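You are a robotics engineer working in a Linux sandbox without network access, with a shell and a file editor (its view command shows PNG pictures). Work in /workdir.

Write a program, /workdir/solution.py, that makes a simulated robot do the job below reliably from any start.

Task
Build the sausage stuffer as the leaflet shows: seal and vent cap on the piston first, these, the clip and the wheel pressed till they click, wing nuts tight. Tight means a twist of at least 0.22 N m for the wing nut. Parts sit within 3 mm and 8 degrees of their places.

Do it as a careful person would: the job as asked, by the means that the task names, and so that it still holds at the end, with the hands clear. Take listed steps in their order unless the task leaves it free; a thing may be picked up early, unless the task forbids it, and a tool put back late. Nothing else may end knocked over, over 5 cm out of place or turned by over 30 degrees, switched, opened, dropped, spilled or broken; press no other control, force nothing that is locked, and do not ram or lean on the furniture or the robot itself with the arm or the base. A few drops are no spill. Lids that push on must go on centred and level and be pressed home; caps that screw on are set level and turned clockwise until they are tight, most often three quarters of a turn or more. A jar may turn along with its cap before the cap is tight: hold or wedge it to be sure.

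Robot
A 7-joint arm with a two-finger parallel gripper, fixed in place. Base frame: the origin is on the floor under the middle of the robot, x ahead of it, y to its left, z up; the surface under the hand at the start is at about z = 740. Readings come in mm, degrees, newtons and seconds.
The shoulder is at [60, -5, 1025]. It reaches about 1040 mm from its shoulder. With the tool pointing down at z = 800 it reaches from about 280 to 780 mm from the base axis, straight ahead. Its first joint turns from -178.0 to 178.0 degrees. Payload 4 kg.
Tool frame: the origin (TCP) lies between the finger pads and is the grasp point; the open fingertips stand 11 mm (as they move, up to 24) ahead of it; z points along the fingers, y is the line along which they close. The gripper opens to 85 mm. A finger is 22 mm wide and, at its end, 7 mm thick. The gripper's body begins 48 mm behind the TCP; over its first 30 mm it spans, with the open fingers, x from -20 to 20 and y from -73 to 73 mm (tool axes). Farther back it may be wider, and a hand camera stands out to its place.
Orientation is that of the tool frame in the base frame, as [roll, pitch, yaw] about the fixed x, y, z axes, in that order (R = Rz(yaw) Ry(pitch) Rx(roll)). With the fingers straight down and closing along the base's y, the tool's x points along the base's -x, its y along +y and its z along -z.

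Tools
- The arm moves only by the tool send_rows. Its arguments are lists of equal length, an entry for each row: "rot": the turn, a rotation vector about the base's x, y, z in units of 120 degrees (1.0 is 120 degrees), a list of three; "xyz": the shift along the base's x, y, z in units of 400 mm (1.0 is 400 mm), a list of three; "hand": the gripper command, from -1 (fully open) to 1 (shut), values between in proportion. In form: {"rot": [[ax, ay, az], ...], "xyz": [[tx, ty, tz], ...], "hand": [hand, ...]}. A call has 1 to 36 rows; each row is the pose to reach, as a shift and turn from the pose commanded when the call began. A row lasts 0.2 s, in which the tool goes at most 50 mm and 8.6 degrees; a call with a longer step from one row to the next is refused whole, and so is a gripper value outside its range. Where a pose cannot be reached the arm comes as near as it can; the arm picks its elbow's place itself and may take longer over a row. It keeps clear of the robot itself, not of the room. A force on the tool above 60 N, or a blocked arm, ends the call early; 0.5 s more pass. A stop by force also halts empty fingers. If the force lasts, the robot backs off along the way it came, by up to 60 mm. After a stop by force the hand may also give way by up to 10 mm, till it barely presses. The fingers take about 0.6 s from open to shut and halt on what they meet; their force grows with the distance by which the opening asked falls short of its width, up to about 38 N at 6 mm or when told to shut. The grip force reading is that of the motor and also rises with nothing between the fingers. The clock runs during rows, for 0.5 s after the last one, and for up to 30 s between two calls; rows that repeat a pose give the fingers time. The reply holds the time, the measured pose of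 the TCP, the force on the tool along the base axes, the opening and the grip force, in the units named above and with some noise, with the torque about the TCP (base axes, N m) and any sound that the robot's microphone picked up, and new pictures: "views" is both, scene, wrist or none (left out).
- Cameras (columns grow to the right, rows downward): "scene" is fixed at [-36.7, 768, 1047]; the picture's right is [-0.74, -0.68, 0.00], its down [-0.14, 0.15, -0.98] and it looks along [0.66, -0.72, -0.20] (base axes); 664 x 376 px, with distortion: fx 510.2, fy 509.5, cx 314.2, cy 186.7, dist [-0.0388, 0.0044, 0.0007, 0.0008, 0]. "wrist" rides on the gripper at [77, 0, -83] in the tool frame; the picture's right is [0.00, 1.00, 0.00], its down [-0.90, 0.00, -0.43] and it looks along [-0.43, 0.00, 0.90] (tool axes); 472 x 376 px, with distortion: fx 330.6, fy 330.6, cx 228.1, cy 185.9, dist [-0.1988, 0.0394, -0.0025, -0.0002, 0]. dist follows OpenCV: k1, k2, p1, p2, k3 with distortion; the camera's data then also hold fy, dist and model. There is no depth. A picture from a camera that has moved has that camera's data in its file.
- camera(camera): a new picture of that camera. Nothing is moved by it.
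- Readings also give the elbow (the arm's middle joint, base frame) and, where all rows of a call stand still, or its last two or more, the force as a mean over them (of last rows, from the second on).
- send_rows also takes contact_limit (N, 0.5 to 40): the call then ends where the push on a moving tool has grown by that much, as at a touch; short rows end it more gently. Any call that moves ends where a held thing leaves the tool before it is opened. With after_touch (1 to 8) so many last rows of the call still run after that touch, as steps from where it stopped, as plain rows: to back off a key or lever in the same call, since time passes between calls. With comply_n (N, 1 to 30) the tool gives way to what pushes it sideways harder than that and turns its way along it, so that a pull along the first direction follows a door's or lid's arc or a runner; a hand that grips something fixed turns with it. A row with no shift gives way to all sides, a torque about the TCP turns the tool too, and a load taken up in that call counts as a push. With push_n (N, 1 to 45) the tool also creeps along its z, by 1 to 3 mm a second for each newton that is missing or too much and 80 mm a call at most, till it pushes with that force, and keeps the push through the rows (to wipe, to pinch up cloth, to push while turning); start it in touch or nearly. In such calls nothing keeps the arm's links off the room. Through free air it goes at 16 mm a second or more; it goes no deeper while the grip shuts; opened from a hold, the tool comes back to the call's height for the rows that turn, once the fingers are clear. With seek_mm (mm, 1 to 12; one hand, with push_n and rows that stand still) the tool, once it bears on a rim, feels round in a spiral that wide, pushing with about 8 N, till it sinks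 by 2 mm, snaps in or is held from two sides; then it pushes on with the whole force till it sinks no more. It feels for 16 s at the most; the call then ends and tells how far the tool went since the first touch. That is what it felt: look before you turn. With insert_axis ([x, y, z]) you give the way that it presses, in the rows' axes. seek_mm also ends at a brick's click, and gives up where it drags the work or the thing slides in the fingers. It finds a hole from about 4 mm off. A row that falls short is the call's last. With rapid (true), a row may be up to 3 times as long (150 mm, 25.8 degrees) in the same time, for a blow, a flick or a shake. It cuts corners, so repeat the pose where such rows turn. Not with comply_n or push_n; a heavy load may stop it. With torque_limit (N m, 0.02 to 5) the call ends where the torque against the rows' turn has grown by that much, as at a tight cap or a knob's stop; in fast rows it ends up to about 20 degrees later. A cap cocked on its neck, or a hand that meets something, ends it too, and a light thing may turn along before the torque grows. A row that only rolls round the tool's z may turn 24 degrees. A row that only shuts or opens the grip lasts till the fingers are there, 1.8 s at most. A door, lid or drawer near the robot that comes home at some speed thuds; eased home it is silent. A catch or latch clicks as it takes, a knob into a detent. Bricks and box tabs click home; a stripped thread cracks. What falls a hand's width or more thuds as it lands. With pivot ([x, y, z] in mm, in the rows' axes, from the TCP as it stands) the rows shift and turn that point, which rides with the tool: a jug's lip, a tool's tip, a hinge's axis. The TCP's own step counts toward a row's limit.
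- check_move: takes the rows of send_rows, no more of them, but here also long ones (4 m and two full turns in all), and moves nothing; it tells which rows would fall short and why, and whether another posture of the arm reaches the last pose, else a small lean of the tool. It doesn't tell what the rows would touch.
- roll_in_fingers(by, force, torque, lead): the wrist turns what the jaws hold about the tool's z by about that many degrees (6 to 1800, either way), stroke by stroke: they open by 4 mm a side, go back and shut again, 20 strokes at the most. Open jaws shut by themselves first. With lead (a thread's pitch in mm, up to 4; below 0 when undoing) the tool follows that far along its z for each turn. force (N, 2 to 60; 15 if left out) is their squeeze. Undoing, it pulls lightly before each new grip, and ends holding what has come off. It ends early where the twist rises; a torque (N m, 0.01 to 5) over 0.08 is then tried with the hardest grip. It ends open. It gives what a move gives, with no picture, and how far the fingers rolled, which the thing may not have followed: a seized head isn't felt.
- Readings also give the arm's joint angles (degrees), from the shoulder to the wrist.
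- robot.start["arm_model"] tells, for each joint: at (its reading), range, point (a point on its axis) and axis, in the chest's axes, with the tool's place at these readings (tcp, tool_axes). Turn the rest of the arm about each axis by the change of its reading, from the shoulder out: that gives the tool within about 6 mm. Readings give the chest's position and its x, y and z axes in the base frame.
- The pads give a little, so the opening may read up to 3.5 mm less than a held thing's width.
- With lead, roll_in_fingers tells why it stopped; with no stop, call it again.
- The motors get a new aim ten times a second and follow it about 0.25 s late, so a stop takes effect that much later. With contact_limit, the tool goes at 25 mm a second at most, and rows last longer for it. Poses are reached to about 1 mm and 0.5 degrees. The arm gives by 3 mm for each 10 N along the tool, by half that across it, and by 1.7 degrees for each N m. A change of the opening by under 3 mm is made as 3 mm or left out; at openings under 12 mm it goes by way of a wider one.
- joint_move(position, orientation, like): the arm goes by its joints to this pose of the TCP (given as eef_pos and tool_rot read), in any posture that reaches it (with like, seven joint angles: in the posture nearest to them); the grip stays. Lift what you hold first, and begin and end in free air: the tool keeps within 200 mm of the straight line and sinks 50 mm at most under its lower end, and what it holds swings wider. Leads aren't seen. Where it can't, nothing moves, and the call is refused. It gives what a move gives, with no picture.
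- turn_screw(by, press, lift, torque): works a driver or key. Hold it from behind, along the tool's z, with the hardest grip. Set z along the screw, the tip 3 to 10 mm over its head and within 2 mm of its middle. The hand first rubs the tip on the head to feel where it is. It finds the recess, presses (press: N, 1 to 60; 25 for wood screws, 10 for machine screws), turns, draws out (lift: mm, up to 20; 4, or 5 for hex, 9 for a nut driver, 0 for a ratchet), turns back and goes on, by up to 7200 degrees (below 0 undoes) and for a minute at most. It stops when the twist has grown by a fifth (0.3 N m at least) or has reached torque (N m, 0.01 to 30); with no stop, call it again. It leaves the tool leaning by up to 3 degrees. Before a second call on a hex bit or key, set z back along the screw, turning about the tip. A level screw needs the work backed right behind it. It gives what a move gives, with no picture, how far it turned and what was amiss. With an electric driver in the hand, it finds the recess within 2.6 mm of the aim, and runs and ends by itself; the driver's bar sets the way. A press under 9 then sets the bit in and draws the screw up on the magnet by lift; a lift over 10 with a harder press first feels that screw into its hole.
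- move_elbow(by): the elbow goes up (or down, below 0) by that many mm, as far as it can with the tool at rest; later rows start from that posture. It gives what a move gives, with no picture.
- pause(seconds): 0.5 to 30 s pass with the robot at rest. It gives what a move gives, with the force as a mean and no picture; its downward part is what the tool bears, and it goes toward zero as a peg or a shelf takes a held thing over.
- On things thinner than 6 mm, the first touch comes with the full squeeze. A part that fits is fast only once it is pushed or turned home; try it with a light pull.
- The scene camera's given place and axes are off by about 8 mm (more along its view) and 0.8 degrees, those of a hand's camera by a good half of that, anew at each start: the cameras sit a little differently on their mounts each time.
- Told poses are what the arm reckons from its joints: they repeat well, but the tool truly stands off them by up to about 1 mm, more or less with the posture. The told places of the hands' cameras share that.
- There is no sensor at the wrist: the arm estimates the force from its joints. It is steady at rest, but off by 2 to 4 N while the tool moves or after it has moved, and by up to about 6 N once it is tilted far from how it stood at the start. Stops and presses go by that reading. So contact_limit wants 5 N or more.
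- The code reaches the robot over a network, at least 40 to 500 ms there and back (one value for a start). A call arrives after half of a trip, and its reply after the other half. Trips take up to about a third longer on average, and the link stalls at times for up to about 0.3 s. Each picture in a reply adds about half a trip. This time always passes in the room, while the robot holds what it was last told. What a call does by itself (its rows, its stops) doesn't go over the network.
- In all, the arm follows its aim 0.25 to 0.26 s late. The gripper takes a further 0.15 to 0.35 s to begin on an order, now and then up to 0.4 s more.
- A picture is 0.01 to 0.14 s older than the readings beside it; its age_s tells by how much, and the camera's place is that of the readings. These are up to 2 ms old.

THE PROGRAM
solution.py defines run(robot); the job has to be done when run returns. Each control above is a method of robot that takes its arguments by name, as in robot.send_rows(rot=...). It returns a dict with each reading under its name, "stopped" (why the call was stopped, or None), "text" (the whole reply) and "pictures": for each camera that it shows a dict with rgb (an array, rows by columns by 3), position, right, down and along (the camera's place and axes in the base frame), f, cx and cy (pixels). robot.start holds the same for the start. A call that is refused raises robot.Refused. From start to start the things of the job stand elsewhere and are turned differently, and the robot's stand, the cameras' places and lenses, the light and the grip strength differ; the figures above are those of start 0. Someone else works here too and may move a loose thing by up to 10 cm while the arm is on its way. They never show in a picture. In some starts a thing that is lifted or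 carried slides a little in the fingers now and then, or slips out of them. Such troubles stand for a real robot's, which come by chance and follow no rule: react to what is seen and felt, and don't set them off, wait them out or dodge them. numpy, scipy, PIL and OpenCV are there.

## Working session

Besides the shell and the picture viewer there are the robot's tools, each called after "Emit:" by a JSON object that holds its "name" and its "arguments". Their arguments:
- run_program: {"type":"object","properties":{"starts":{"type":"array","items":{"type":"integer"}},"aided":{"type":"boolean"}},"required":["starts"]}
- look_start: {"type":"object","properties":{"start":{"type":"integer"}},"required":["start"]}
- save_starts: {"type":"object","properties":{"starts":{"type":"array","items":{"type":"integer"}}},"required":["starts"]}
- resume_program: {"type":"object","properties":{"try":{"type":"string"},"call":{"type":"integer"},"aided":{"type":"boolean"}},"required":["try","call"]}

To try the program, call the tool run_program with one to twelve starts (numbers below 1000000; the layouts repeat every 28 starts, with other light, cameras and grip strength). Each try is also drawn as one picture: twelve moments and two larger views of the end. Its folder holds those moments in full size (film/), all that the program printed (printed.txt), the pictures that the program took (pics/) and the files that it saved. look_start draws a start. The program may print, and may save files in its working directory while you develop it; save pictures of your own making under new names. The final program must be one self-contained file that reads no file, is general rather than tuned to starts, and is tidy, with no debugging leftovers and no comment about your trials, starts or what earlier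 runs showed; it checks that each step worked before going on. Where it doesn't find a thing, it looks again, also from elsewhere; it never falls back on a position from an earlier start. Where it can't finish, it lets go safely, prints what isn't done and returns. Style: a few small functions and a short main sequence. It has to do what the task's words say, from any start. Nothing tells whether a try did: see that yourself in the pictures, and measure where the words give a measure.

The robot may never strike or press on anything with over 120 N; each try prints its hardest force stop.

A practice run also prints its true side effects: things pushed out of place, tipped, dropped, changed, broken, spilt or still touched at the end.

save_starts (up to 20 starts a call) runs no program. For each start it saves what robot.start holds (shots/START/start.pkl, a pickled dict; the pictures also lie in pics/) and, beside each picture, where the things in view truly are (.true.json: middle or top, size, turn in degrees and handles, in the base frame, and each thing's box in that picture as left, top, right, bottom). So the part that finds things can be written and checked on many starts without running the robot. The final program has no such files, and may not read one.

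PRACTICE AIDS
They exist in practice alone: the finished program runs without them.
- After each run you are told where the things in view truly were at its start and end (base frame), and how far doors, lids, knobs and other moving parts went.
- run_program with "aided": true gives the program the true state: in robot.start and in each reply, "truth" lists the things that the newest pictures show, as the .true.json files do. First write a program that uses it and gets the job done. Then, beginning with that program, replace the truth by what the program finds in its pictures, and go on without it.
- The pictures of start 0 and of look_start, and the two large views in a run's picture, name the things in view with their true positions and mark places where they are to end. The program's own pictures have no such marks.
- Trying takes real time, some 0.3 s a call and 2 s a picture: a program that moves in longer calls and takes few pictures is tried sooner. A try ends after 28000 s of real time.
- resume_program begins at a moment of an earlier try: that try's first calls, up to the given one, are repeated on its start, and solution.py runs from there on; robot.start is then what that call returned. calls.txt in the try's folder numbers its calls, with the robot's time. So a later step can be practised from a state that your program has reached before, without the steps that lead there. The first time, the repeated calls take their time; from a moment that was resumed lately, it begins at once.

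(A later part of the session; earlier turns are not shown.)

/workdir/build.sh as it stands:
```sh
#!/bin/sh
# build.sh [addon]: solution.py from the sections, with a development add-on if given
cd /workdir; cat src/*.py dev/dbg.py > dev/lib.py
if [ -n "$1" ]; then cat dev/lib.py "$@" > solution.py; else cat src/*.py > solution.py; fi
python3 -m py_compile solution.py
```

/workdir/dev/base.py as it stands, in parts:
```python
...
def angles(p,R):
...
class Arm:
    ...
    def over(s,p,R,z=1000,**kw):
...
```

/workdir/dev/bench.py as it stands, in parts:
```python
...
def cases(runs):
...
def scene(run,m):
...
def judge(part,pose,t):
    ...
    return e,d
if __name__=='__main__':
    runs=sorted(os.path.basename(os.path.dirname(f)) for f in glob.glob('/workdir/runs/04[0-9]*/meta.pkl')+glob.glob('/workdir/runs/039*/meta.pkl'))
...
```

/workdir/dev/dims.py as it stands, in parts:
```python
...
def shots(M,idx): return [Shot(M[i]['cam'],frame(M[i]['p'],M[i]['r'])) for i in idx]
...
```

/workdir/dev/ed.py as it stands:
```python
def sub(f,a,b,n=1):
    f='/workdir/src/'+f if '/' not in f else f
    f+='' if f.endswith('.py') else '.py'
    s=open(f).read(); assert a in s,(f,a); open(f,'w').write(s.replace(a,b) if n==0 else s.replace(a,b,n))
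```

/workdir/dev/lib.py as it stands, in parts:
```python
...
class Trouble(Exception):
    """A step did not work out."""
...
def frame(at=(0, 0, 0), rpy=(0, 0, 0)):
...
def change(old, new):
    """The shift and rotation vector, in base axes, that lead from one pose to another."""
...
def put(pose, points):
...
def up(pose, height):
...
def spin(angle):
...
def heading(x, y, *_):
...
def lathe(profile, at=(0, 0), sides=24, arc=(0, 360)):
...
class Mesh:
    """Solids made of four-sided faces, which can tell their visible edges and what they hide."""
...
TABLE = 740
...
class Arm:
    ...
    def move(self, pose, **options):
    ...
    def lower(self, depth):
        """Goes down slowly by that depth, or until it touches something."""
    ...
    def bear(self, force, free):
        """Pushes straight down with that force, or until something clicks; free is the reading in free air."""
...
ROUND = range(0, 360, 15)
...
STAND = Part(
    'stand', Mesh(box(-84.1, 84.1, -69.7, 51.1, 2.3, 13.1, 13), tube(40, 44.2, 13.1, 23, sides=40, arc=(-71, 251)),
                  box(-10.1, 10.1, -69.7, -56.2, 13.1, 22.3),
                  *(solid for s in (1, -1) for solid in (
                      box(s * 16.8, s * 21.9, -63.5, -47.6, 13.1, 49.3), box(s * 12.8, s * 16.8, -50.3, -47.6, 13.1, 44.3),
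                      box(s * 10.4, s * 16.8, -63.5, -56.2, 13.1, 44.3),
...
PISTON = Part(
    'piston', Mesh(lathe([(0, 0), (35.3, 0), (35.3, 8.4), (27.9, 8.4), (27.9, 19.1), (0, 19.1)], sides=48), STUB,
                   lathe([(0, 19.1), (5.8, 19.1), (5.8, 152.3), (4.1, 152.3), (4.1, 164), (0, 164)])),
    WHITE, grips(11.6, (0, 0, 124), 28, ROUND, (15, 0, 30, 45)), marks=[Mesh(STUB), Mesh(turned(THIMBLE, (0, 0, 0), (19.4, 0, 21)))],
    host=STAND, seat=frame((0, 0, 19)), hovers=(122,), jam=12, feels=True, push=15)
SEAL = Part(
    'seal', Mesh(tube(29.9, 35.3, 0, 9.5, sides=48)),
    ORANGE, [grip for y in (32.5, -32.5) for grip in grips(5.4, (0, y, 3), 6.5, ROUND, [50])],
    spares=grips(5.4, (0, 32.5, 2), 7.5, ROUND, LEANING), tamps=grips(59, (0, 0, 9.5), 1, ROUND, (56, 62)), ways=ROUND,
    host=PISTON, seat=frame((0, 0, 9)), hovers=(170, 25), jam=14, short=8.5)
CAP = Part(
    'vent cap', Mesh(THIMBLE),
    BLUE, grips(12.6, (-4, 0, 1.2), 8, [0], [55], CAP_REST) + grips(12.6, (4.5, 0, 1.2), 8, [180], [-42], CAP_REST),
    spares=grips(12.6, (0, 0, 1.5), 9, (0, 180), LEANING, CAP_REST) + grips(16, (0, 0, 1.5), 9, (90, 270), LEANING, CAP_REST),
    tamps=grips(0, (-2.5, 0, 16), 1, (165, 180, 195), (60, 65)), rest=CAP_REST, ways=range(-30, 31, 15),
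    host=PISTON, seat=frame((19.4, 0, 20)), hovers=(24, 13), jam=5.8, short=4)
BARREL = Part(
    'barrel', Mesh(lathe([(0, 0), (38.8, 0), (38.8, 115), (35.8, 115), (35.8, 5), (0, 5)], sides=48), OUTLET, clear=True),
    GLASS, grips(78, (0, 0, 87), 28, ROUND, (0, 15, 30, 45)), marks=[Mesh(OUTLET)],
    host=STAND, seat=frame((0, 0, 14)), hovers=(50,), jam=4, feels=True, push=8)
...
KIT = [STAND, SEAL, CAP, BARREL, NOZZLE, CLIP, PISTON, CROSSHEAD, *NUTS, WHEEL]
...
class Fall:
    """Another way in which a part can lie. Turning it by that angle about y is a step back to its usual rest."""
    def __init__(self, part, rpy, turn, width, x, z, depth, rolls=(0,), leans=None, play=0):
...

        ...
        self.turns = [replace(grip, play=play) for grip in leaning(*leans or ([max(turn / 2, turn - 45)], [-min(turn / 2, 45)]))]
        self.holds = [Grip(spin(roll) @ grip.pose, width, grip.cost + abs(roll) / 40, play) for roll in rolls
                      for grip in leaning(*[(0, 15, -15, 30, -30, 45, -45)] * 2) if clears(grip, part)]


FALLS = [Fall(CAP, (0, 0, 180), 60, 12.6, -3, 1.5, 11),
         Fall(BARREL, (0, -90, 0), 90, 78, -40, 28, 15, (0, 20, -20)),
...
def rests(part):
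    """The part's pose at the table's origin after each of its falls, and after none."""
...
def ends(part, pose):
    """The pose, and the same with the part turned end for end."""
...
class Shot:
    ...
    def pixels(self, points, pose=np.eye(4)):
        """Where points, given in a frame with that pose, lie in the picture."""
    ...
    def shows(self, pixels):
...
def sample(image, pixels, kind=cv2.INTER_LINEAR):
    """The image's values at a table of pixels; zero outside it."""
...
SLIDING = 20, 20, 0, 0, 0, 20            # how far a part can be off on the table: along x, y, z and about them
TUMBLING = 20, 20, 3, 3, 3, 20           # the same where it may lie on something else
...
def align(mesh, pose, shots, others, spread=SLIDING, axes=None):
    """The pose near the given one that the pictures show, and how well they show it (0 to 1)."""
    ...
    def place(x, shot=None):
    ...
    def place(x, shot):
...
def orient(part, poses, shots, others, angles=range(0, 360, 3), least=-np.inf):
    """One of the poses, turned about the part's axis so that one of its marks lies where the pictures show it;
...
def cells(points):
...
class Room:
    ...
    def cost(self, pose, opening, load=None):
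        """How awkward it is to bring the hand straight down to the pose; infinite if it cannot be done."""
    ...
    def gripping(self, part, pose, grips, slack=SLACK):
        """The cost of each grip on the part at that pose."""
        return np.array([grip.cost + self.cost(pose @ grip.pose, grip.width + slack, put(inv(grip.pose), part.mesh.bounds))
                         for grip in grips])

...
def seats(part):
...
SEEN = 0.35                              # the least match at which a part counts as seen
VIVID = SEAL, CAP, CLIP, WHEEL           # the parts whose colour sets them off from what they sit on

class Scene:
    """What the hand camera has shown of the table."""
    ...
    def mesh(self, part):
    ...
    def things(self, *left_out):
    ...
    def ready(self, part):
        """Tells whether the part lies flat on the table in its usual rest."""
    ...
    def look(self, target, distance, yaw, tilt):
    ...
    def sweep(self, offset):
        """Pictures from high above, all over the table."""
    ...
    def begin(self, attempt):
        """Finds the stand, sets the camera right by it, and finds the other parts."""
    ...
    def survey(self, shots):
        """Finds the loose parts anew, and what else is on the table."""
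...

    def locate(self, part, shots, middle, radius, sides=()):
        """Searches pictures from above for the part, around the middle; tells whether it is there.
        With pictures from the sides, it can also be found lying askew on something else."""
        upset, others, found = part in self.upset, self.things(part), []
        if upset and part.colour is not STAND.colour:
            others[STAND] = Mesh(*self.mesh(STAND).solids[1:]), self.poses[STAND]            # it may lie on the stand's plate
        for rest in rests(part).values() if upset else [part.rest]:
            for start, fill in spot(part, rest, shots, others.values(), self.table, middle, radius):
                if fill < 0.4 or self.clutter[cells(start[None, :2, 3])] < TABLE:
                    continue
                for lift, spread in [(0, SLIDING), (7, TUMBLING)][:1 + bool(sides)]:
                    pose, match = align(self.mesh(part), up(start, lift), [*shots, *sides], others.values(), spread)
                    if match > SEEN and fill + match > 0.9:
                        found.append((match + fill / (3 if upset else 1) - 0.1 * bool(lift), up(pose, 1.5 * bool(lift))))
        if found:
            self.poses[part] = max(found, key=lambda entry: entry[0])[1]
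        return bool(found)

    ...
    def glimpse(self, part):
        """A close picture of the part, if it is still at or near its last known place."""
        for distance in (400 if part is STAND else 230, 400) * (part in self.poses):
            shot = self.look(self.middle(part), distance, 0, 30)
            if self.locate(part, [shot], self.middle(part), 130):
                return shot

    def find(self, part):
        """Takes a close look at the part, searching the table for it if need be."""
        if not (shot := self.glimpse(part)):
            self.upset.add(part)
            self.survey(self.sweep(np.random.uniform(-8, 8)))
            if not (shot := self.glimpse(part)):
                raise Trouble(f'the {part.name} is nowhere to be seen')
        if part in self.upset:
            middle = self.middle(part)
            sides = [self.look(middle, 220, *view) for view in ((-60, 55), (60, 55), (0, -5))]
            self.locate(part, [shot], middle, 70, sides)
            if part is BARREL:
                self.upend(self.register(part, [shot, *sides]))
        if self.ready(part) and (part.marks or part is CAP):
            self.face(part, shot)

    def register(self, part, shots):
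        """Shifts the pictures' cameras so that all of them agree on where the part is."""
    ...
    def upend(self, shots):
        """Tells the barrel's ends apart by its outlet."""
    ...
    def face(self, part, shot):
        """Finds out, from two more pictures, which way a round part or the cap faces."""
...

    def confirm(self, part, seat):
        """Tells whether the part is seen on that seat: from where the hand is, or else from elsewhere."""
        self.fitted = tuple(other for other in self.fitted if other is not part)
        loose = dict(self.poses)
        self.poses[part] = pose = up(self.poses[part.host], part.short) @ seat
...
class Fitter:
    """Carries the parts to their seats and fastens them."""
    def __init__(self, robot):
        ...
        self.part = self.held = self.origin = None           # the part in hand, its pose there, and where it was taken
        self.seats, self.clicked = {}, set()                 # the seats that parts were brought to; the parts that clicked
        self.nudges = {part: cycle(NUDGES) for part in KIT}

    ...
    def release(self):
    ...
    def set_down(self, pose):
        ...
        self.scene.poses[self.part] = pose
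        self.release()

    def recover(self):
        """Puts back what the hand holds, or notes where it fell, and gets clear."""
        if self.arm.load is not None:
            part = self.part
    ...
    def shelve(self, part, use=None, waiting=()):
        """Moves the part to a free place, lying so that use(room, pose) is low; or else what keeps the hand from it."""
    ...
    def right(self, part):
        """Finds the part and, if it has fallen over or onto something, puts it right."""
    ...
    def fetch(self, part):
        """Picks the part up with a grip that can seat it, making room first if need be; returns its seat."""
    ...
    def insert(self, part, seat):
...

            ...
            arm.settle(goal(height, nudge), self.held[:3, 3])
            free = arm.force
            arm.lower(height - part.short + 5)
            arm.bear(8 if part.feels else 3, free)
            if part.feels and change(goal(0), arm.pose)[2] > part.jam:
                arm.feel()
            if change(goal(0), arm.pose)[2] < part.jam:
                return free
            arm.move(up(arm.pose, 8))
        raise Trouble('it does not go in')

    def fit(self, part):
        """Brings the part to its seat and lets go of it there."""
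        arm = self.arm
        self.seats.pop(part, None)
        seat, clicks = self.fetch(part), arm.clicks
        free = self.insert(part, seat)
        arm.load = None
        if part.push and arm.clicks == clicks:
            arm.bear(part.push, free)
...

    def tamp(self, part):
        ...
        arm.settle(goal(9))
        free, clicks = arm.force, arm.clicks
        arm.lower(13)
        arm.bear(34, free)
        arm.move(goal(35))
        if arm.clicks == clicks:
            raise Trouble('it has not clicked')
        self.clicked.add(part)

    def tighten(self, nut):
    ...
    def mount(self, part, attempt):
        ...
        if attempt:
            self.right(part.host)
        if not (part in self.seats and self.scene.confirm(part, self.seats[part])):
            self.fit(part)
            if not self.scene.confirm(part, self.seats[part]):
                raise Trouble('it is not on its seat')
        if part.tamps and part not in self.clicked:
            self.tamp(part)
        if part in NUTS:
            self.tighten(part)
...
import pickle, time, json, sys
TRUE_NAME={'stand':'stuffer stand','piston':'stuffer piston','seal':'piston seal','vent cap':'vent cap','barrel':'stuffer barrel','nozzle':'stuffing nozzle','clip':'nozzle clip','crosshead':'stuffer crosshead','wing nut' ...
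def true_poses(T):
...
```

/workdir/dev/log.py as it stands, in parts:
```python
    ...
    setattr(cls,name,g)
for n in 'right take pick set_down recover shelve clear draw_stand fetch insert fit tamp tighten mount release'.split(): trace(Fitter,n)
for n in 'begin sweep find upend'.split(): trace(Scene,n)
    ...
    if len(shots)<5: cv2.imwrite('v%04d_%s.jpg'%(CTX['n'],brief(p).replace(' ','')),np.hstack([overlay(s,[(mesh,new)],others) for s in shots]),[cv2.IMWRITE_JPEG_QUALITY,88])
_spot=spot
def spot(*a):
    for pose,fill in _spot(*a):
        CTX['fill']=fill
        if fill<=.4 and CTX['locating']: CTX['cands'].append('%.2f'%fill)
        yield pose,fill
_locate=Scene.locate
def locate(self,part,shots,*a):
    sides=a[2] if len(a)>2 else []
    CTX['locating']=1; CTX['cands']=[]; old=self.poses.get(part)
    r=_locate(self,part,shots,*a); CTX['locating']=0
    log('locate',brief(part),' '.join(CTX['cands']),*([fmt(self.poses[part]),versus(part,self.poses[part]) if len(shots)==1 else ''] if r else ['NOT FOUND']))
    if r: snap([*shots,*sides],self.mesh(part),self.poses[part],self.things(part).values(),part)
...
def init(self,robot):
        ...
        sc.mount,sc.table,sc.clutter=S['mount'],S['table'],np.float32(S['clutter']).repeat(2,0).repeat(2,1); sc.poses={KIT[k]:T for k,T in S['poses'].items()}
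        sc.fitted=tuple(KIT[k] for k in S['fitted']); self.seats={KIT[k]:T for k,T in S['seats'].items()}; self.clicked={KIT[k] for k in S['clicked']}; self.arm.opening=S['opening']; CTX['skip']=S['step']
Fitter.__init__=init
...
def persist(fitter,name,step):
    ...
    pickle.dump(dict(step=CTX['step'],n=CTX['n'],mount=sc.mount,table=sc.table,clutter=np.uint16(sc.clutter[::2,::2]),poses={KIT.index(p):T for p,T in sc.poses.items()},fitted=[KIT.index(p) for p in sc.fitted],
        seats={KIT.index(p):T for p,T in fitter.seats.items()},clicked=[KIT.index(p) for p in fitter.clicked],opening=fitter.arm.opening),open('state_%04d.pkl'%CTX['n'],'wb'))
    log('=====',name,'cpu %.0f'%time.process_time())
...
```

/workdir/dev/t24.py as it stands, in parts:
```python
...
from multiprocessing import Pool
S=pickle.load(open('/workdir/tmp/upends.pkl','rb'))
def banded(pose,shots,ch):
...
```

```bash
cd /workdir/dev; export OMP_NUM_THREADS=1 OPENBLAS_NUM_THREADS=1; cat > t25.py <<'E'
from bench import *
import warnings,re; warnings.filterwarnings('ignore')
from multiprocessing import Pool
S=pickle.load(open('/workdir/tmp/upends.pkl','rb'))
def pallor(pose, shots):
    if abs(pose[2, 2]) > 0.7:
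        rings = put(pose, lathe([(r, 0) for r in (12, 20, 28)])).reshape(1, -1, 3)
    else:
        rings = put(pose, lathe([(38.8, z) for z in range(108, 118)], sides=48))
        rings = rings[:, rings[0, :, 2] > pose[2, 3] + 25]
    return np.array([np.log(np.median(sample(shot.image[..., 0], shot.pixels(rings)), axis=1).max() + 6) for shot in shots])
def one(q):
    run,i,pose=S[q]
    M=metas(run); sc=scene(run,M[i]); sc.poses[BARREL]=pose; shots=[shot_of(run,m) for m in M[i-3:i+1]]; others=sc.things(BARREL).values()
    t=[t for t in M[i-3]['truth'] if t['name']=='stuffer barrel'][0]
    a,b=ends(BARREL,pose); d=pallor(a,shots)-pallor(b,shots); e=a if np.median(d)>0 else b
    r=''
    if abs(e[2,2])>.7:
        e2,m=align(BARREL.mesh,e,shots,others); sc.poses[BARREL]=e2; sc.register(BARREL,shots); e3=orient(BARREL,[e2],shots,others); e4,m4=align(BARREL.mesh,e3,shots,others,(2,2,0,0,0,3))
        r='d %s m %.2f %.2f err %s yaw %.0f/%.0f'%(vec(change(e,e2)),m,m4,vec(put(e4,BARREL.mesh.bounds.mean(0))-t['centre']),heading(*e4[:,0]),t['yaw'])
    return '%2d %s tilt %3d est %3.0f %s %.2f %s'%(q,run[4:].replace('start','s'),t['tilt'],np.degrees(np.arccos(e[2,2])),vec(d,2),np.median(d),r)
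if __name__=='__main__':
    cv2.setNumThreads(1); print('\n'.join(Pool(2).map(one,[q for q in range(len(S)) if q not in (2,3,4,19,30,32,35)])))
E
time python3 t25.py
```

```text
 0 s0 tilt   0 est   0 (0.04 0.03 0.15 0.21) 0.09 d (-0.0 0.0 0.0 0.0 0.0 -0.0) m 0.64 0.66 err (-0.1 1.1 0.5) yaw 85/85
 1 s1 tilt 107 est  90 (2.95 0.24 0.05 0.02) 0.15 
 5 s13 tilt  90 est  90 (0.26 0.54 0.47 0.39) 0.43 
 6 s13 tilt   0 est   0 (0.06 0.00 0.00 0.03) 0.02 d (-0.0 -0.1 0.0 0.0 0.0 -6.9) m 0.51 0.56 err (-1.2 -0.8 0.5) yaw -55/-55
 7 s15 tilt  90 est  90 (-0.10 -0.56 -0.44 -0.41) -0.42 
 8 s15 tilt  90 est  90 (-0.50 -0.43 -0.20 -0.43) -0.43 
 9 s15 tilt  90 est  90 (-0.11 -0.50 -0.44 -0.39) -0.41 
10 s15 tilt  90 est  90 (-0.51 -0.43 -0.59 -0.38) -0.47 
11 s2 tilt  90 est  90 (0.49 0.49 0.46 0.15) 0.47 
12 s2 tilt  90 est  90 (-0.09 0.64 0.29 0.35) 0.32 
13 s2 tilt   0 est   0 (0.07 0.01 -0.00 0.05) 0.03 d (0.0 -0.0 0.0 0.0 0.0 0.0) m 0.61 0.65 err (-0.2 1.1 0.5) yaw 52/52
14 s22 tilt  90 est  90 (-0.45 -0.41 -0.17 -0.30) -0.35 
15 s22 tilt  90 est  90 (0.48 0.47 0.51 0.35) 0.48 
16 s22 tilt 180 est 180 (-0.01 -0.43 -0.52 -0.21) -0.32 d (0.1 -0.0 0.0 0.0 0.0 -5.1) m 0.49 0.55 err (-0.6 -0.5 -0.4) yaw -9/-8
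17 s22 tilt  90 est  90 (0.48 0.46 0.47 0.29) 0.46 
18 s22 tilt  90 est  90 (0.06 0.31 0.19 0.33) 0.25 
20 s4 tilt  90 est  90 (2.90 -0.33 -0.55 -0.49) -0.41 
21 s4 tilt 180 est 179 (-0.02 -0.47 -0.44 -0.53) -0.45 d (-0.0 -0.1 0.0 0.0 0.0 -0.4) m 0.49 0.53 err (-0.8 -0.1 -1.3) yaw -172/-174
22 s4 tilt 180 est 180 (-0.01 -0.48 -0.47 -0.54) -0.47 d (-0.3 0.1 0.0 -0.0 0.0 6.1) m 0.50 0.58 err (-1.2 -1.0 -1.6) yaw -66/-67
23 s4 tilt  90 est  90 (0.46 0.45 0.45 0.14) 0.45 
24 s4 tilt  90 est  90 (-0.58 -0.47 -0.60 -0.25) -0.52 
25 s4 tilt 180 est 180 (-0.01 -0.48 -0.45 -0.54) -0.46 d (-0.1 -0.0 0.0 0.0 0.0 -1.0) m 0.51 0.57 err (-1.5 -0.2 -1.4) yaw -37/-38
26 s4 tilt  90 est  90 (-0.58 -0.48 -0.63 -0.26) -0.53 
27 s4 tilt 180 est 180 (-0.01 -0.52 -0.47 -0.55) -0.50 d (0.3 0.3 0.0 0.0 0.0 -0.6) m 0.47 0.53 err (-0.9 -1.1 -0.5) yaw -39/-38
28 s4 tilt  90 est  90 (0.56 0.47 0.63 0.43) 0.52 
29 s4 tilt 180 est 179 (-0.01 -0.47 -0.45 -0.53) -0.46 d (0.2 -0.0 0.0 0.0 0.0 0.3) m 0.49 0.55 err (-1.8 0.3 -1.3) yaw -38/-37
31 s4 tilt 180 est 180 (-0.00 -0.47 -0.45 -0.54) -0.46 d (0.1 0.1 0.0 0.0 0.0 -0.0) m 0.48 0.55 err (-1.5 -1.0 -0.5) yaw -36/-38
33 s4 tilt 180 est 179 (-0.01 -0.48 -0.46 -0.55) -0.47 d (-0.8 1.9 0.0 0.0 0.0 -5.7) m 0.46 0.53 err (-1.5 -0.5 -1.0) yaw -37/-38
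34 s4 tilt 180 est 180 (-0.01 -0.47 -0.47 -0.57) -0.47 d (0.2 0.4 0.0 0.0 -0.0 0.8) m 0.46 0.56 err (-0.9 -1.7 -0.5) yaw -36/-37
36 s4 tilt 180 est 180 (-0.00 -0.47 -0.46 -0.53) -0.47 d (-0.1 -0.1 0.0 0.0 -0.0 2.3) m 0.48 0.57 err (-1.5 -0.7 -1.0) yaw -37/-37
37 s4 tilt 180 est 180 (-0.01 -0.47 -0.45 -0.54) -0.46 d (-0.3 0.1 0.0 0.0 0.0 -0.1) m 0.50 0.54 err (-1.9 -0.7 -1.3) yaw -180/-179
38 s4 tilt 180 est 180 (-0.01 -0.48 -0.45 -0.55) -0.46 d (0.2 0.2 0.0 0.0 0.0 -0.3) m 0.47 0.51 err (-2.0 -0.7 -0.5) yaw -64/-64
real	0m17.355s
user	0m29.833s
sys	0m1.447s
```

```bash
cd /workdir/dev; export OMP_NUM_THREADS=1 OPENBLAS_NUM_THREADS=1; cat > /tmp/e.py <<'E'
from ed import sub
sub('d_vision','''def orient(part, poses, shots, others, angles=range(0, 360, 3), least=-np.inf):
    """One of the poses, turned about the part's axis so that one of its marks lies where the pictures show it;
    if none shows with more than the least merit, the first pose is turned by the first of the angles."""''',
'''def orient(part, pose, shots, others, angles=range(0, 360, 3), least=-np.inf):
    """The pose turned about the part's axis so that one of its marks lies where the pictures show it;
    if none shows with more than the least merit, it is turned by the first of the angles."""''')
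sub('d_vision','''(pose @ spin(angle) for pose in poses for angle in angles))''','''(pose @ spin(angle) for angle in angles))''')
sub('d_vision','''def hollow(pose, shots):''','''def pallor(pose, shot):
    """How light the barrel is where it should be at that pose: at its milky bottom or, if it lies, at its white rim."""
    if abs(pose[2, 2]) > 0.7:
        rings = put(pose, lathe([(20, 0)], sides=48))
    else:
        rings = put(pose, lathe([(38.8, z) for z in range(108, 118)], sides=48))
        rings = rings[:, rings[0, :, 2] > rings[0, :, 2].mean() + 25]
    return np.log(np.median(sample(shot.image[..., 0], shot.pixels(rings)), axis=1).max() + 6)


def hollow(pose, shots):''')
sub('g_scene','''                self.upend(self.register(part, [shot, *sides]))''','''                self.upend([shot, *sides])''')
sub('g_scene','''        """Tells the barrel's ends apart by its outlet."""
        options = ends(BARREL, self.poses[BARREL])
        pose = orient(BARREL, options, shots, self.things(BARREL).values())
        self.poses[BARREL] = pose if abs(pose[2, 2]) > 0.7 else max(options, key=lambda end: end[:, 2] @ pose[:, 2])
''','''        """Tells the barrel's ends apart and, if it stands on one, finds its outlet."""
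        pose, other = ends(BARREL, self.poses[BARREL])
        if np.median([pallor(other, shot) - pallor(pose, shot) for shot in shots]) > 0.18 * pose[2, 2]:
            self.poses[BARREL] = pose = other
        if abs(pose[2, 2]) > 0.7:
            self.poses[BARREL] = orient(BARREL, pose, self.register(BARREL, shots), self.things(BARREL).values())
''')
sub('g_scene','''orient(part, [self.poses[part]], shots,''','''orient(part, self.poses[part], shots,''')
sub('h_fitter','''orient(BARREL, [pose], [shot]''','''orient(BARREL, pose, [shot]''')
E
PYTHONPATH=. python3 /tmp/e.py; ../build.sh dev/log.py; cat > b4.py <<'E'
from bench import *
import warnings; warnings.filterwarnings('ignore')
C=pickle.load(open('/workdir/tmp/cases.pkl','rb')); ims=[]
for run,i,k,t in C:
    part=KIT[k]
    if part is not BARREL or t['centre'][2]<810: continue
    m=metas(run)[i]; sc=scene(run,m); s=shot_of(run,m); others=sc.things(part); r=''; best=None
    for lift in 0,7:
        start=up(sc.poses[STAND]@part.seat,lift); pose,match=align(sc.mesh(part),start,[s],others.values(),TUMBLING); r+=' %.2f %s'%(match,vec(judge(part,pose,t),0))
        best=max(best or (0,0),(match,pose),key=lambda x:x[0])
    print(run,i,t['tilt'],r); ims.append(overlay(s,[(part.mesh,best[1])],others.values(),1))
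tile(ims,4)
E
python3 b4.py
```

```text
039_start22 108 170  0.34 (6 8) 0.39 (13 9)
039_start22 109 170  0.45 (10 8) 0.50 (8 6)
040_start0 111 0  0.83 (2 2) 0.80 (2 2)
045_start13 138 0  0.64 (1 0) 0.63 (5 1)
045_start2 116 0  0.82 (1 0) 0.73 (6 0)
045_start4 214 180  0.58 (10 1) 0.56 (10 1)
045_start8 132 12  0.50 (12 11) 0.55 (7 9)
045_start8 133 12  0.50 (8 11) 0.52 (8 10)
```

View /workdir/tmp/a.png

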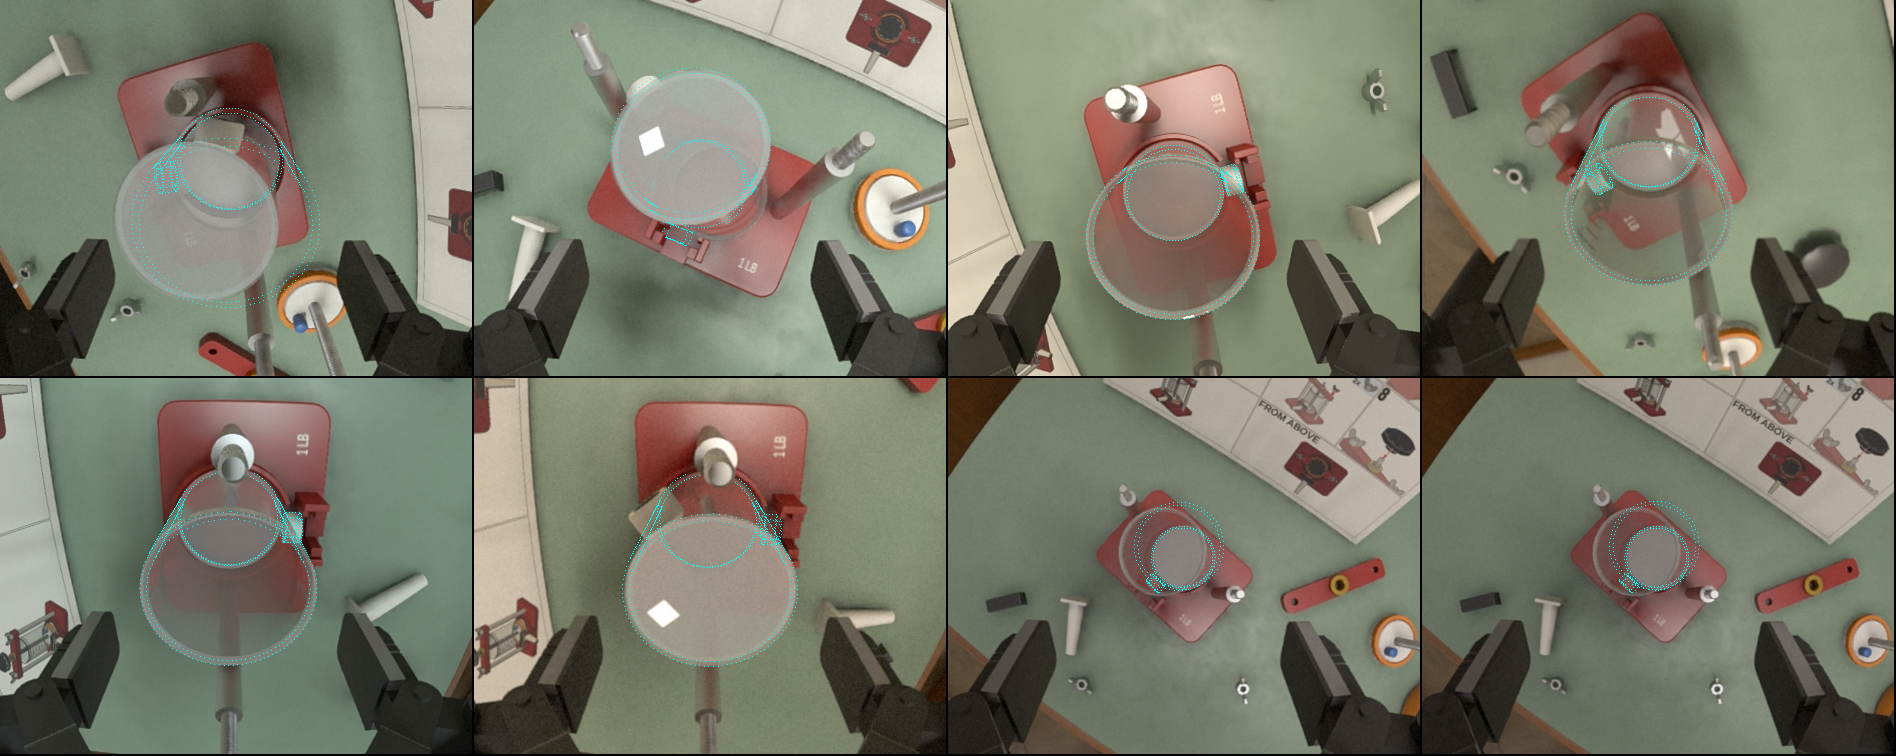

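```bash
cd /workdir; python3 - <<'E'
import glob,re
n=0
for f in sorted(glob.glob('runs/04[0-9]*/log.txt')):
    L=open(f).read().split('\n')
    for j,l in enumerate(L):
        if 'locate' in l and 'est-true' in l:
            k=j+1
            while k<len(L) and L[k][12:].strip().startswith('.'): k+=1
            if k<len(L) and 'locate' in L[k] and L[k].split()[3]==l.split()[3]:
                n+=1
                if 'NOT FOUND' in L[k]: print(f[5:-8],l.split()[0],' '.join(l.split()[3:5]),l[l.index('est-true'):],'|',L[k][-90:])
print(n)
E
for r in runs/045*; do echo $r; cut -c1-420 $r/printed.txt; done
```

```text
042_start12 204 wing nut0 est-true (139.4 285.1 -3.1) yaw 132/-99 tilt 0 |  0.50+0.24 0.40 0.31 0.60+0.23 0.60+0.22 0.35 0.19 0.59+0.24 0.59+0.23 0.35 0.19 NOT FOUND
042_start12 235 wing nut0 est-true (185.0 339.8 -3.1) yaw 71/-99 tilt 0 |  0.58+0.29 0.39 0.26 0.54+0.30 0.54+0.31 0.30 0.26 0.54+0.28 0.54+0.36 0.31 0.26 NOT FOUND
042_start12 262 wing nut0 est-true (185.7 337.9 -3.1) yaw 78/-99 tilt 0 |  0.54+0.32 0.38 0.29 0.52+0.28 0.52+0.31 0.32 0.28 0.52+0.28 0.52+0.30 0.32 0.27 NOT FOUND
042_start7 190 wing nut1 est-true (-45.4 586.4 -3.1) yaw 120/-67 tilt 0 |  0.55+0.23 0.47+0.18 0.47+0.19 0.24 0.55+0.25 0.55+0.25 0.47+0.19 0.47+0.19 0.24 NOT FOUND
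042_start7 221 wing nut1 est-true (-11.6 636.0 -0.5) yaw -113/-67 tilt 0 |  0.52+0.27 0.52+0.27 0.34 0.30 0.53+0.25 0.53+0.30 0.53+0.28 0.53+0.28 0.34 0.30 NOT FOUND
044_start7 176 wing nut1 est-true (87.4 110.8 2.5) yaw 136/-4 tilt 120 |  0.60+0.30 0.14 0.12 0.48+0.27 0.48+0.26 0.12 0.12 0.48+0.27 0.48+0.30 0.15 0.12 NOT FOUND
045_start1 514 barrel 0.57+0.26 est-true (11.8 13.9 -29.2) yaw 10/-21 tilt 107 | +0.24 0.55+0.25 0.55+0.24 0.34 0.28 0.43+0.27 0.43+0.27 0.37 0.35 0.16 0.14 0.11 NOT FOUND
045_start1 538 barrel 0.48+0.20 est-true (-9.8 4.0 -29.2) yaw -80/-21 tilt 107 | +0.23 0.34 0.23 0.54+0.29 0.54+0.32 0.54+0.31 0.54+0.36 0.34 0.30 0.15 0.14 0.11 NOT FOUND
045_start1 561 barrel 0.44+0.21 est-true (-12.9 1.4 -29.2) yaw -78/-21 tilt 107 | +0.24 0.36 0.23 0.51+0.27 0.51+0.35 0.51+0.29 0.51+0.34 0.38 0.25 0.14 0.12 0.07 NOT FOUND
045_start1 586 barrel 0.45+0.18 est-true (-12.1 1.2 -29.2) yaw -79/-21 tilt 107 | arrel 0.40+0.20 0.40+0.24 0.36 0.26 0.48+0.28 0.48+0.34 0.37 0.25 0.13 0.11 0.06 NOT FOUND
045_start19 190 seal 0.48+0.42 est-true (4.2 0.2 -24.2) yaw 8/-138 tilt 163 |  206    516      locate seal 0.47+0.30 0.47+0.38 0.17 0.13 NOT FOUND
045_start2 1245 piston 0.44+0.22 est-true (1.5 4.0 -0.6) yaw -19/-115 tilt 102 | 1260   2350      locate piston 0.45+0.19 0.45+0.20 0.25 0.18 0.34 0.33 0.32 NOT FOUND
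045_start22 879 barrel 0.53+0.25 est-true (-100.8 -121.4 742.8) yaw -84/70 tilt 90 |  895   2034      locate barrel 0.38 0.24 0.21 0.37 0.27 0.25 0.16 0.14 0.14 NOT FOUND
045_start4 705 barrel 0.46+0.33 est-true (1.2 -13.2 2.8) yaw 9/105 tilt 90 | +0.28 0.59+0.28 0.59+0.28 0.42+0.21 0.42+0.22 0.20 0.40 0.37 0.34 0.19 0.12 0.11 NOT FOUND
045_start4 1645 stand 0.51+0.30 est-true (-0.9 -0.1 1.6) yaw -86/-85 tilt 0 | 1660   3546    locate stand 0.20 0.20 0.20 NOT FOUND
045_start8 906 stand 0.71+0.36 est-true (-0.3 1.1 1.6) yaw -97/-97 tilt 0 |  921   2085    locate stand 0.32 0.25 0.25 NOT FOUND
045_start8 954 stand 0.71+0.34 est-true (-0.2 1.3 1.6) yaw -97/-97 tilt 0 |  969   2200    locate stand 0.32 0.26 0.25 NOT FOUND
045_start8 1002 stand 0.71+0.37 est-true (-0.1 0.8 1.6) yaw -97/-97 tilt 0 | 1017   2311    locate stand 0.32 0.26 0.25 NOT FOUND
045_start8 1050 stand 0.70+0.34 est-true (-0.1 1.4 1.6) yaw -97/-97 tilt 0 | 1065   2426    locate stand 0.32 0.26 0.25 NOT FOUND
202
runs/045_start1
FAILED barrel 442 ['the barrel cannot be gripped', 'the barrel cannot be gripped', 'the barrel cannot be gripped', 'the barrel cannot be gripped']
find 51; seal 131; vent cap 239; stand 21
runs/045_start10
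FAILED seal 49 ['the seal is nowhere to be seen', 'the seal is nowhere to be seen', 'the seal is nowhere to be seen', 'the seal is nowhere to be seen']
find 49
runs/045_start13
FAILED nozzle 909 ['the nozzle is nowhere to be seen', 'the nozzle is nowhere to be seen', 'the nozzle is nowhere to be seen', 'the nozzle is nowhere to be seen']
FAILED piston 1270 ['the piston is nowhere to be seen', 'the piston is nowhere to be seen', 'the piston is nowhere to be seen', 'the piston is nowhere to be seen']
find 49; seal 134; vent cap 482; stand 71; barrel 173; clip 213
runs/045_start15
FAILED barrel 839 ['the barrel is nowhere to be seen', 'the barrel is nowhere to be seen', 'the barrel is nowhere to be seen', 'the barrel is nowhere to be seen']
find 52; seal 152; vent cap 611['the vent cap is nowhere to be seen', 'the vent cap is nowhere to be seen', 'the hand met something']; stand 24
runs/045_start19
FAILED seal 50 ['the seal cannot be gripped', 'the seal cannot be gripped', 'the seal cannot be gripped', 'the seal cannot be gripped']
find 50
runs/045_start2
FAILED clip 983 ['the clip is nowhere to be seen', 'the clip is nowhere to be seen', 'the clip is nowhere to be seen', 'the clip is nowhere to be seen']
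FAILED piston 1133 ['the piston is nowhere to be seen', 'the piston is nowhere to be seen', 'the piston is nowhere to be seen', 'the piston is nowhere to be seen']
find 48; seal 138['it slipped out of the fingers']; vent cap 365; stand 0; barrel 205; nozzle 227['it slipped out of the fingers', 'it does not go in']
runs/045_start22
FAILED vent cap 178 ['the vent cap is not where it was', 'the vent cap is nowhere to be seen', 'the vent cap is nowhere to be seen', 'the vent cap is nowhere to be seen']
FAILED barrel 588 ['it slipped out of the fingers', 'it slipped out of the fingers', 'the barrel cannot be gripped', 'the barrel is nowhere to be seen']
find 50; seal 128; stand 0
runs/045_start25
FAILED seal 49 ['it has not clicked', 'it has not clicked', 'it has not clicked', 'it has not clicked']
find 49
runs/045_start26
FAILED seal 50 ['it has not clicked', 'it has not clicked', 'it has not clicked', 'it has not clicked']
find 50
runs/045_start4
FAILED clip 1712 ['the stand is nowhere to be seen', 'the stand is nowhere to be seen', 'the stand is nowhere to be seen', 'the stand is nowhere to be seen']
FAILED piston 1896 ['the stand is nowhere to be seen', 'the stand is nowhere to be seen', 'the stand is nowhere to be seen', 'the stand is nowhere to be seen']
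find 50; seal 161; vent cap 450['the vent cap is not where it was']; stand 0; barrel 925['the barrel keeps lying the wrong way', 'the hand met something']; nozzle 126
runs/045_start5
FAILED seal 50 ['the seal is nowhere to be seen', 'the seal is nowhere to be seen', 'the seal is nowhere to be seen', 'the seal is nowhere to be seen']
find 50
runs/045_start8
FAILED barrel 794 ['the barrel is nowhere to be seen', 'the barrel is nowhere to be seen', 'the barrel is nowhere to be seen', 'the barrel is nowhere to be seen']
find 50; seal 145; vent cap 579; stand 20
```

```bash
cd /workdir/dev; export OMP_NUM_THREADS=1 OPENBLAS_NUM_THREADS=1; cp -r ../src ../old/src_045; cat > /tmp/e.py <<'E'
from ed import sub
sub('g_scene','''VIVID = SEAL''','''ASKEW = [frame()] + [spin(yaw) @ frame(rpy=(11, 0, 0)) @ spin(-yaw) for yaw in range(0, 360, 60)]
VIVID = SEAL''')
sub('g_scene','''    def locate(self, part, shots, middle, radius, sides=()):
        """Searches pictures from above for the part, around the middle; tells whether it is there.
        With pictures from the sides, it can also be found lying askew on something else."""
        upset, others, found = part in self.upset, self.things(part), []
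        if upset and part.colour is not STAND.colour:
            others[STAND] = Mesh(*self.mesh(STAND).solids[1:]), self.poses[STAND]            # it may lie on the stand's plate
        for rest in rests(part).values() if upset else [part.rest]:
            for start, fill in spot(part, rest, shots, others.values(), self.table, middle, radius):
                if fill < 0.4 or self.clutter[cells(start[None, :2, 3])] < TABLE:
                    continue
                for lift, spread in [(0, SLIDING), (7, TUMBLING)][:1 + bool(sides)]:
                    pose, match = align(self.mesh(part), up(start, lift), [*shots, *sides], others.values(), spread)
                    if match > SEEN and fill + match > 0.9:
                        found.append((match + fill / (3 if upset else 1) - 0.1 * bool(lift), up(pose, 1.5 * bool(lift))))
        if found:
''','''    def guesses(self, part, shots, others, middle, radius):
        """Poses in which the part may lie, with how well the colours bear them out."""
        for rest in rests(part).values() if part in self.upset - {SEAL} else [part.rest]:
            for pose, fill in spot(part, rest, shots, others, self.table, middle, radius):
                if fill > 0.4 and self.clutter[cells(pose[None, :2, 3])] >= TABLE:
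                    yield pose, fill
        if part is STAND:
            yield self.poses[STAND], 0.6
        if part is BARREL and part in self.upset:
            yield from ((self.poses[STAND] @ BARREL.seat @ tilt, 0.45) for tilt in ASKEW)

    def locate(self, part, shots, middle, radius, sides=()):
        """Searches pictures from above for the part, around the middle; tells whether it is there.
        With pictures from the sides, it can also be found lying askew on something else."""
        upset, others, found = part in self.upset, self.things(part), []
        if upset and part.colour is not STAND.colour:
            others[STAND] = Mesh(*self.mesh(STAND).solids[1:]), self.poses[STAND]            # it may lie on the stand's plate
        for start, fill in self.guesses(part, shots, others.values(), middle, radius):
            for lift, spread in [(0, SLIDING), (7, TUMBLING)][:1 + bool(sides)]:
                pose, match = align(self.mesh(part), up(start, lift), [*shots, *sides], others.values(), spread)
                if match > SEEN and fill + match > 0.9:
                    found.append((match + fill / (3 if upset else 1) - 0.1 * bool(lift), up(pose, 1.5 * bool(lift))))
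        if found:
''')
sub('g_scene','''        """A close picture of the part, if it is still at or near its last known place."""
        for distance in (400 if part is STAND else 230, 400) * (part in self.poses):
            shot = self.look(self.middle(part), distance, 0, 30)
            if self.locate(part, [shot], self.middle(part), 130):
                return shot

    def find(self, part):
        """Takes a close look at the part, searching the table for it if need be."""
        if not (shot := self.glimpse(part)):
            self.upset.add(part)
            self.survey(self.sweep(np.random.uniform(-8, 8)))
            if not (shot := self.glimpse(part)):
                raise Trouble(f'the {part.name} is nowhere to be seen')
        if part in self.upset:
            middle = self.middle(part)
            sides = [self.look(middle, 220, *view) for view in ((-60, 55), (60, 55), (0, -5))]
            self.locate(part, [shot], middle, 70, sides)
            if part is BARREL:
                self.upend([shot, *sides])
        if self.ready(part) and (part.marks or part is CAP):
            self.face(part, shot)
''','''        """Close pictures of the part, if it is still at or near its last known place; more if it may have fallen."""
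        for distance in (400 if part is STAND else 230, 400) * (part in self.poses):
            shot = self.look(middle := self.middle(part), distance, 0, 30)
            if not self.locate(part, [shot], middle, 130):
                continue
            if part not in self.upset - {STAND}:
                return [shot]
            sides = [self.look(self.middle(part), 220, *view) for view in ((-60, 55), (60, 55), (0, -5))]
            if self.locate(part, [shot], middle, 130, sides):
                return [shot, *sides]

    def find(self, part):
        """Takes a close look at the part, searching the table for it if need be."""
        if not (shots := self.glimpse(part)):
            self.upset.add(part)
            self.survey(self.sweep(np.random.uniform(-8, 8)))
            if not (shots := self.glimpse(part)):
                raise Trouble(f'the {part.name} is nowhere to be seen')
        if part is BARREL and part in self.upset:
            self.upend(shots)
        if self.ready(part) and (part.marks or part is CAP):
            self.face(part, shots[0])
''')
sub('g_scene','''        self.fitted = tuple(other for other in self.fitted if other is not part)
        loose = dict(self.poses)''','''        self.unfit(part)
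        loose = dict(self.poses)''')
sub('g_scene','''    def confirm(self, part, seat):''','''    def unfit(self, part):
        self.fitted = tuple(other for other in self.fitted if other is not part)

    def confirm(self, part, seat):''')
sub('c_parts','''FALLS = [Fall(CAP,''','''FLIP = Fall(SEAL, (0, 180, 0), 105, 70.6, 0, 1.5, 8)
FALLS = [FLIP,
         Fall(CAP,''')
sub('f_plan','''        return np.array([grip.cost + self.cost(pose @ grip.pose, grip.width + slack, put(inv(grip.pose), part.mesh.bounds))
                         for grip in grips])''','''        return np.array([self.cost(pose @ grip.pose, grip.width + slack, put(inv(grip.pose), part.mesh.bounds))
                         + grip.cost + 3 * abs(pose[2] @ grip.pose[:, 1]) for grip in grips])''')
sub('c_parts','''grip.cost + abs(roll) / 40, play)''','''grip.cost, play)''')
sub('h_fitter','''        self.seats, self.clicked = {}, set()                 # the seats that parts were brought to; the parts that clicked
''','''        self.seats, self.clicks = {}, 0                      # the seats that parts were brought to; the clicks of earlier parts
''')
sub('h_fitter','''        seat, clicks = self.fetch(part), arm.clicks
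        free = self.insert(part, seat)
        arm.load = None
        if part.push and arm.clicks == clicks:''','''        free = self.insert(part, self.fetch(part))
        arm.load = None
        if part.push and not self.clicked():''')
sub('h_fitter','''        self.release()
        if arm.clicks > clicks:
            self.clicked.add(part)
''','''        self.release()

    def clicked(self):
        return self.arm.clicks > self.clicks
''')
sub('h_fitter','''        free, clicks = arm.force, arm.clicks
        arm.lower(13)
        arm.bear(34, free)
        arm.move(goal(35))
        if arm.clicks == clicks:
            raise Trouble('it has not clicked')
        self.clicked.add(part)
''','''        free = arm.force
        arm.lower(13)
        arm.bear(34, free)
        arm.move(goal(35))

    def flip_seal(self):
        """Takes the seal off the piston and turns it over. Its sides look alike, but it only clicks with one of them up."""
        scene = self.scene
        scene.unfit(SEAL)
        room, poses = scene.room(), [ends(SEAL, scene.poses[PISTON] @ seat)[1] for seat in seats(SEAL)]
        scene.poses[SEAL] = min(poses, key=lambda pose: room.gripping(SEAL, pose, FLIP.turns).min())
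        self.shelve(SEAL, waiting=[PISTON])
        del self.seats[SEAL]
''')
sub('h_fitter','''            self.right(part.host)
        if not (part in self.seats''','''            self.right(part.host)
        else:
            self.clicks = self.arm.clicks
        if not (part in self.seats''')
sub('h_fitter','''        if part.tamps and part not in self.clicked:
            self.tamp(part)
''','''        if part.tamps and not self.clicked():
            self.tamp(part)
            if not self.clicked():
                if part is SEAL and part in self.scene.upset:
                    self.flip_seal()
                raise Trouble('it has not clicked')
''')
E
PYTHONPATH=. python3 /tmp/e.py
python3 - <<'E'
s=open('log.py').read()
s=s.replace(" self.clicked={KIT[k] for k in S['clicked']};","").replace("clicked=[KIT.index(p) for p in fitter.clicked],","").replace("mount release'","mount release flip_seal'")
s=s.replace("""_spot=spot
def spot(*a):
    for pose,fill in _spot(*a):
        CTX['fill']=fill
        if fill<=.4 and CTX['locating']: CTX['cands'].append('%.2f'%fill)
        yield pose,fill
""","""_spot=spot
def spot(*a):
    for pose,fill in _spot(*a):
        if fill<=.4 and CTX['locating']: CTX['cands'].append('%.2f'%fill)
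        yield pose,fill
_guesses=Scene.guesses
def guesses(*a):
    for pose,fill in _guesses(*a):
        CTX['fill']=fill
        yield pose,fill
Scene.guesses=guesses
""")
open('log.py','w').write(s)
E
cat > x3.py <<'E'


# ======== turn the seal over on the table, then fit it
def run(robot):
    f=Fitter(Counted(robot)); sc,arm=f.scene,f.arm; sc.begin(0)
    try:
        sc.find(SEAL); room=sc.room(SEAL)
        sc.poses[SEAL]=min((ends(SEAL,sc.poses[SEAL]@spin(a))[1] for a in ROUND),key=lambda p:room.gripping(SEAL,p,FLIP.turns).min())
        f.shelve(SEAL); sc.upset.add(SEAL)
        print(persist(f,'seal',partial(f.mount,SEAL)),CTX['n'])
    except Enough: print('cut')
LIMIT=600
E
cd ..; ./build.sh dev/log.py dev/x3.py; cd dev;  python3 b1.py - barrel,seal,stand | grep -v '(1[012] 0)'
```

```text
right/none/wrong [44 14 34] cpu 2.1 max 5.1
barrel 0: 5/1/3; barrel 10: 0/0/2; barrel 90: 11/3/16; barrel 110: 0/2/0; barrel 170: 1/0/1; barrel 180: 7/0/10; seal 0: 16/0/0; seal 160: 0/3/1; seal 170: 0/1/1; seal 180: 4/4/0
39/22 #97 n684 barrel (838 -67 776) 90: none
39/22 #100 n709 barrel (714 -67 798) 180: (344 11)
39/22 #109 n777 barrel (590 258 817) 170: (10 1)
40/0 #104 n679 barrel (609 439 797) 0: (242 11)
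40/19 #25 n133 seal (622 264 770) 160: none
40/19 #26 n137 seal (622 264 770) 160: none
45/1 #80 n519 barrel (707 -260 808) 107: none
45/1 #81 n525 barrel (707 -260 808) 107: none
45/13 #130 n849 barrel (583 120 797) 0: (177 11)
45/13 #131 n854 barrel (583 120 797) 0: (178 11)
45/15 #150 n925 barrel (497 214 776) 90: (154 90)
45/19 #25 n133 seal (646 280 769) 163: (27 17)
45/19 #26 n138 seal (646 280 769) 163: none
45/2 #97 n620 barrel (686 -104 776) 90: (16 0)
45/2 #109 n701 barrel (636 -10 797) 0: none
45/22 #138 n734 barrel (739 -46 776) 90: none
45/22 #144 n765 barrel (690 -59 798) 180: (329 11)
45/22 #155 n848 barrel (633 482 775) 90: (234 90)
45/25 #48 n252 seal (516 187 754) 180: none
45/25 #53 n295 seal (515 186 754) 180: none
45/26 #25 n128 seal (656 273 753) 166: (10 14)
45/26 #26 n133 seal (656 273 753) 166: none
45/26 #42 n250 seal (596 111 754) 180: none
45/26 #47 n289 seal (593 109 754) 180: none
45/4 #104 n710 barrel (679 577 776) 90: none
45/4 #105 n716 barrel (679 577 776) 90: (51 90)
45/4 #108 n744 barrel (596 68 798) 180: (189 11)
45/4 #114 n784 barrel (604 79 798) 180: (187 11)
45/4 #120 n825 barrel (492 473 776) 90: (212 79)
45/4 #121 n830 barrel (492 473 776) 90: (218 79)
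45/4 #125 n862 barrel (482 472 776) 90: (222 79)
45/4 #126 n867 barrel (482 472 776) 90: (224 90)
45/4 #130 n905 barrel (603 79 798) 180: (176 11)
45/4 #136 n961 barrel (486 467 776) 90: (226 79)
45/4 #137 n966 barrel (486 467 776) 90: (218 90)
45/4 #193 n1435 barrel (603 81 798) 180: (179 11)
45/4 #199 n1478 barrel (599 71 798) 180: (183 11)
45/8 #132 n872 barrel (561 352 817) 12: (9 1)
45/8 #133 n875 barrel (561 352 817) 12: (9 1)
```

```bash
cd /workdir/dev; export OMP_NUM_THREADS=1 OPENBLAS_NUM_THREADS=1; cat > b4.py <<'E'
from bench import *
import warnings; warnings.filterwarnings('ignore')
from multiprocessing import Pool
C=[c for c in pickle.load(open('/workdir/tmp/cases.pkl','rb')) if KIT[c[2]] is BARREL]
def one(c):
    run,i,k,t=c; part=KIT[k]
    m=metas(run)[i]; sc=scene(run,m); s=shot_of(run,m); others=sc.things(part); seat=sc.poses[STAND]@part.seat
    vis=s.shows(s.pixels(part.mesh.corners,seat)).mean()
    if vis==0: return ''
    a=max(align(part.mesh,seat@tilt,[s],others.values())[1] for tilt in ASKEW)
    b=max(align(part.mesh,up(seat@tilt,6),[s],others.values(),(4,4,3,2,2,1))[1] for tilt in ASKEW)
    return '%s%.1f:%.2f/%.2f '%('TRUE' if t['centre'][2]>810 else '',vis,a,b)
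if __name__=='__main__': cv2.setNumThreads(1); print(''.join(Pool(2).map(one,C)))
E
python3 b4.py
```

```text
0.3:0.83/0.56 TRUE1.0:0.48/0.48 TRUE1.0:0.47/0.54 0.2:0.00/0.13 0.3:0.86/0.91 TRUE1.0:0.80/0.87 1.0:0.42/0.44 0.8:0.36/0.36 0.6:0.54/0.48 0.2:0.74/0.71 TRUE1.0:0.63/0.63 0.6:0.49/0.49 0.8:0.53/0.50 0.4:0.67/0.64 0.8:0.00/0.00 0.0:0.00/0.00 TRUE1.0:0.84/0.85 1.0:0.49/0.54 1.0:0.69/0.71 0.5:0.85/0.61 0.1:0.00/0.00 0.1:0.85/0.68 0.1:0.64/0.68 1.0:0.51/0.52 0.1:0.63/0.64 1.0:0.53/0.55 0.4:0.57/0.36 0.4:0.78/0.69 0.4:0.61/0.40 0.6:0.64/0.68 0.1:0.67/0.64 1.0:0.57/0.55 0.3:0.64/0.34 0.6:0.68/0.65 0.2:0.67/0.60 1.0:0.52/0.51 0.1:0.69/0.75 1.0:0.55/0.53 TRUE1.0:0.55/0.57 TRUE1.0:0.62/0.67 TRUE1.0:0.59/0.71 
```

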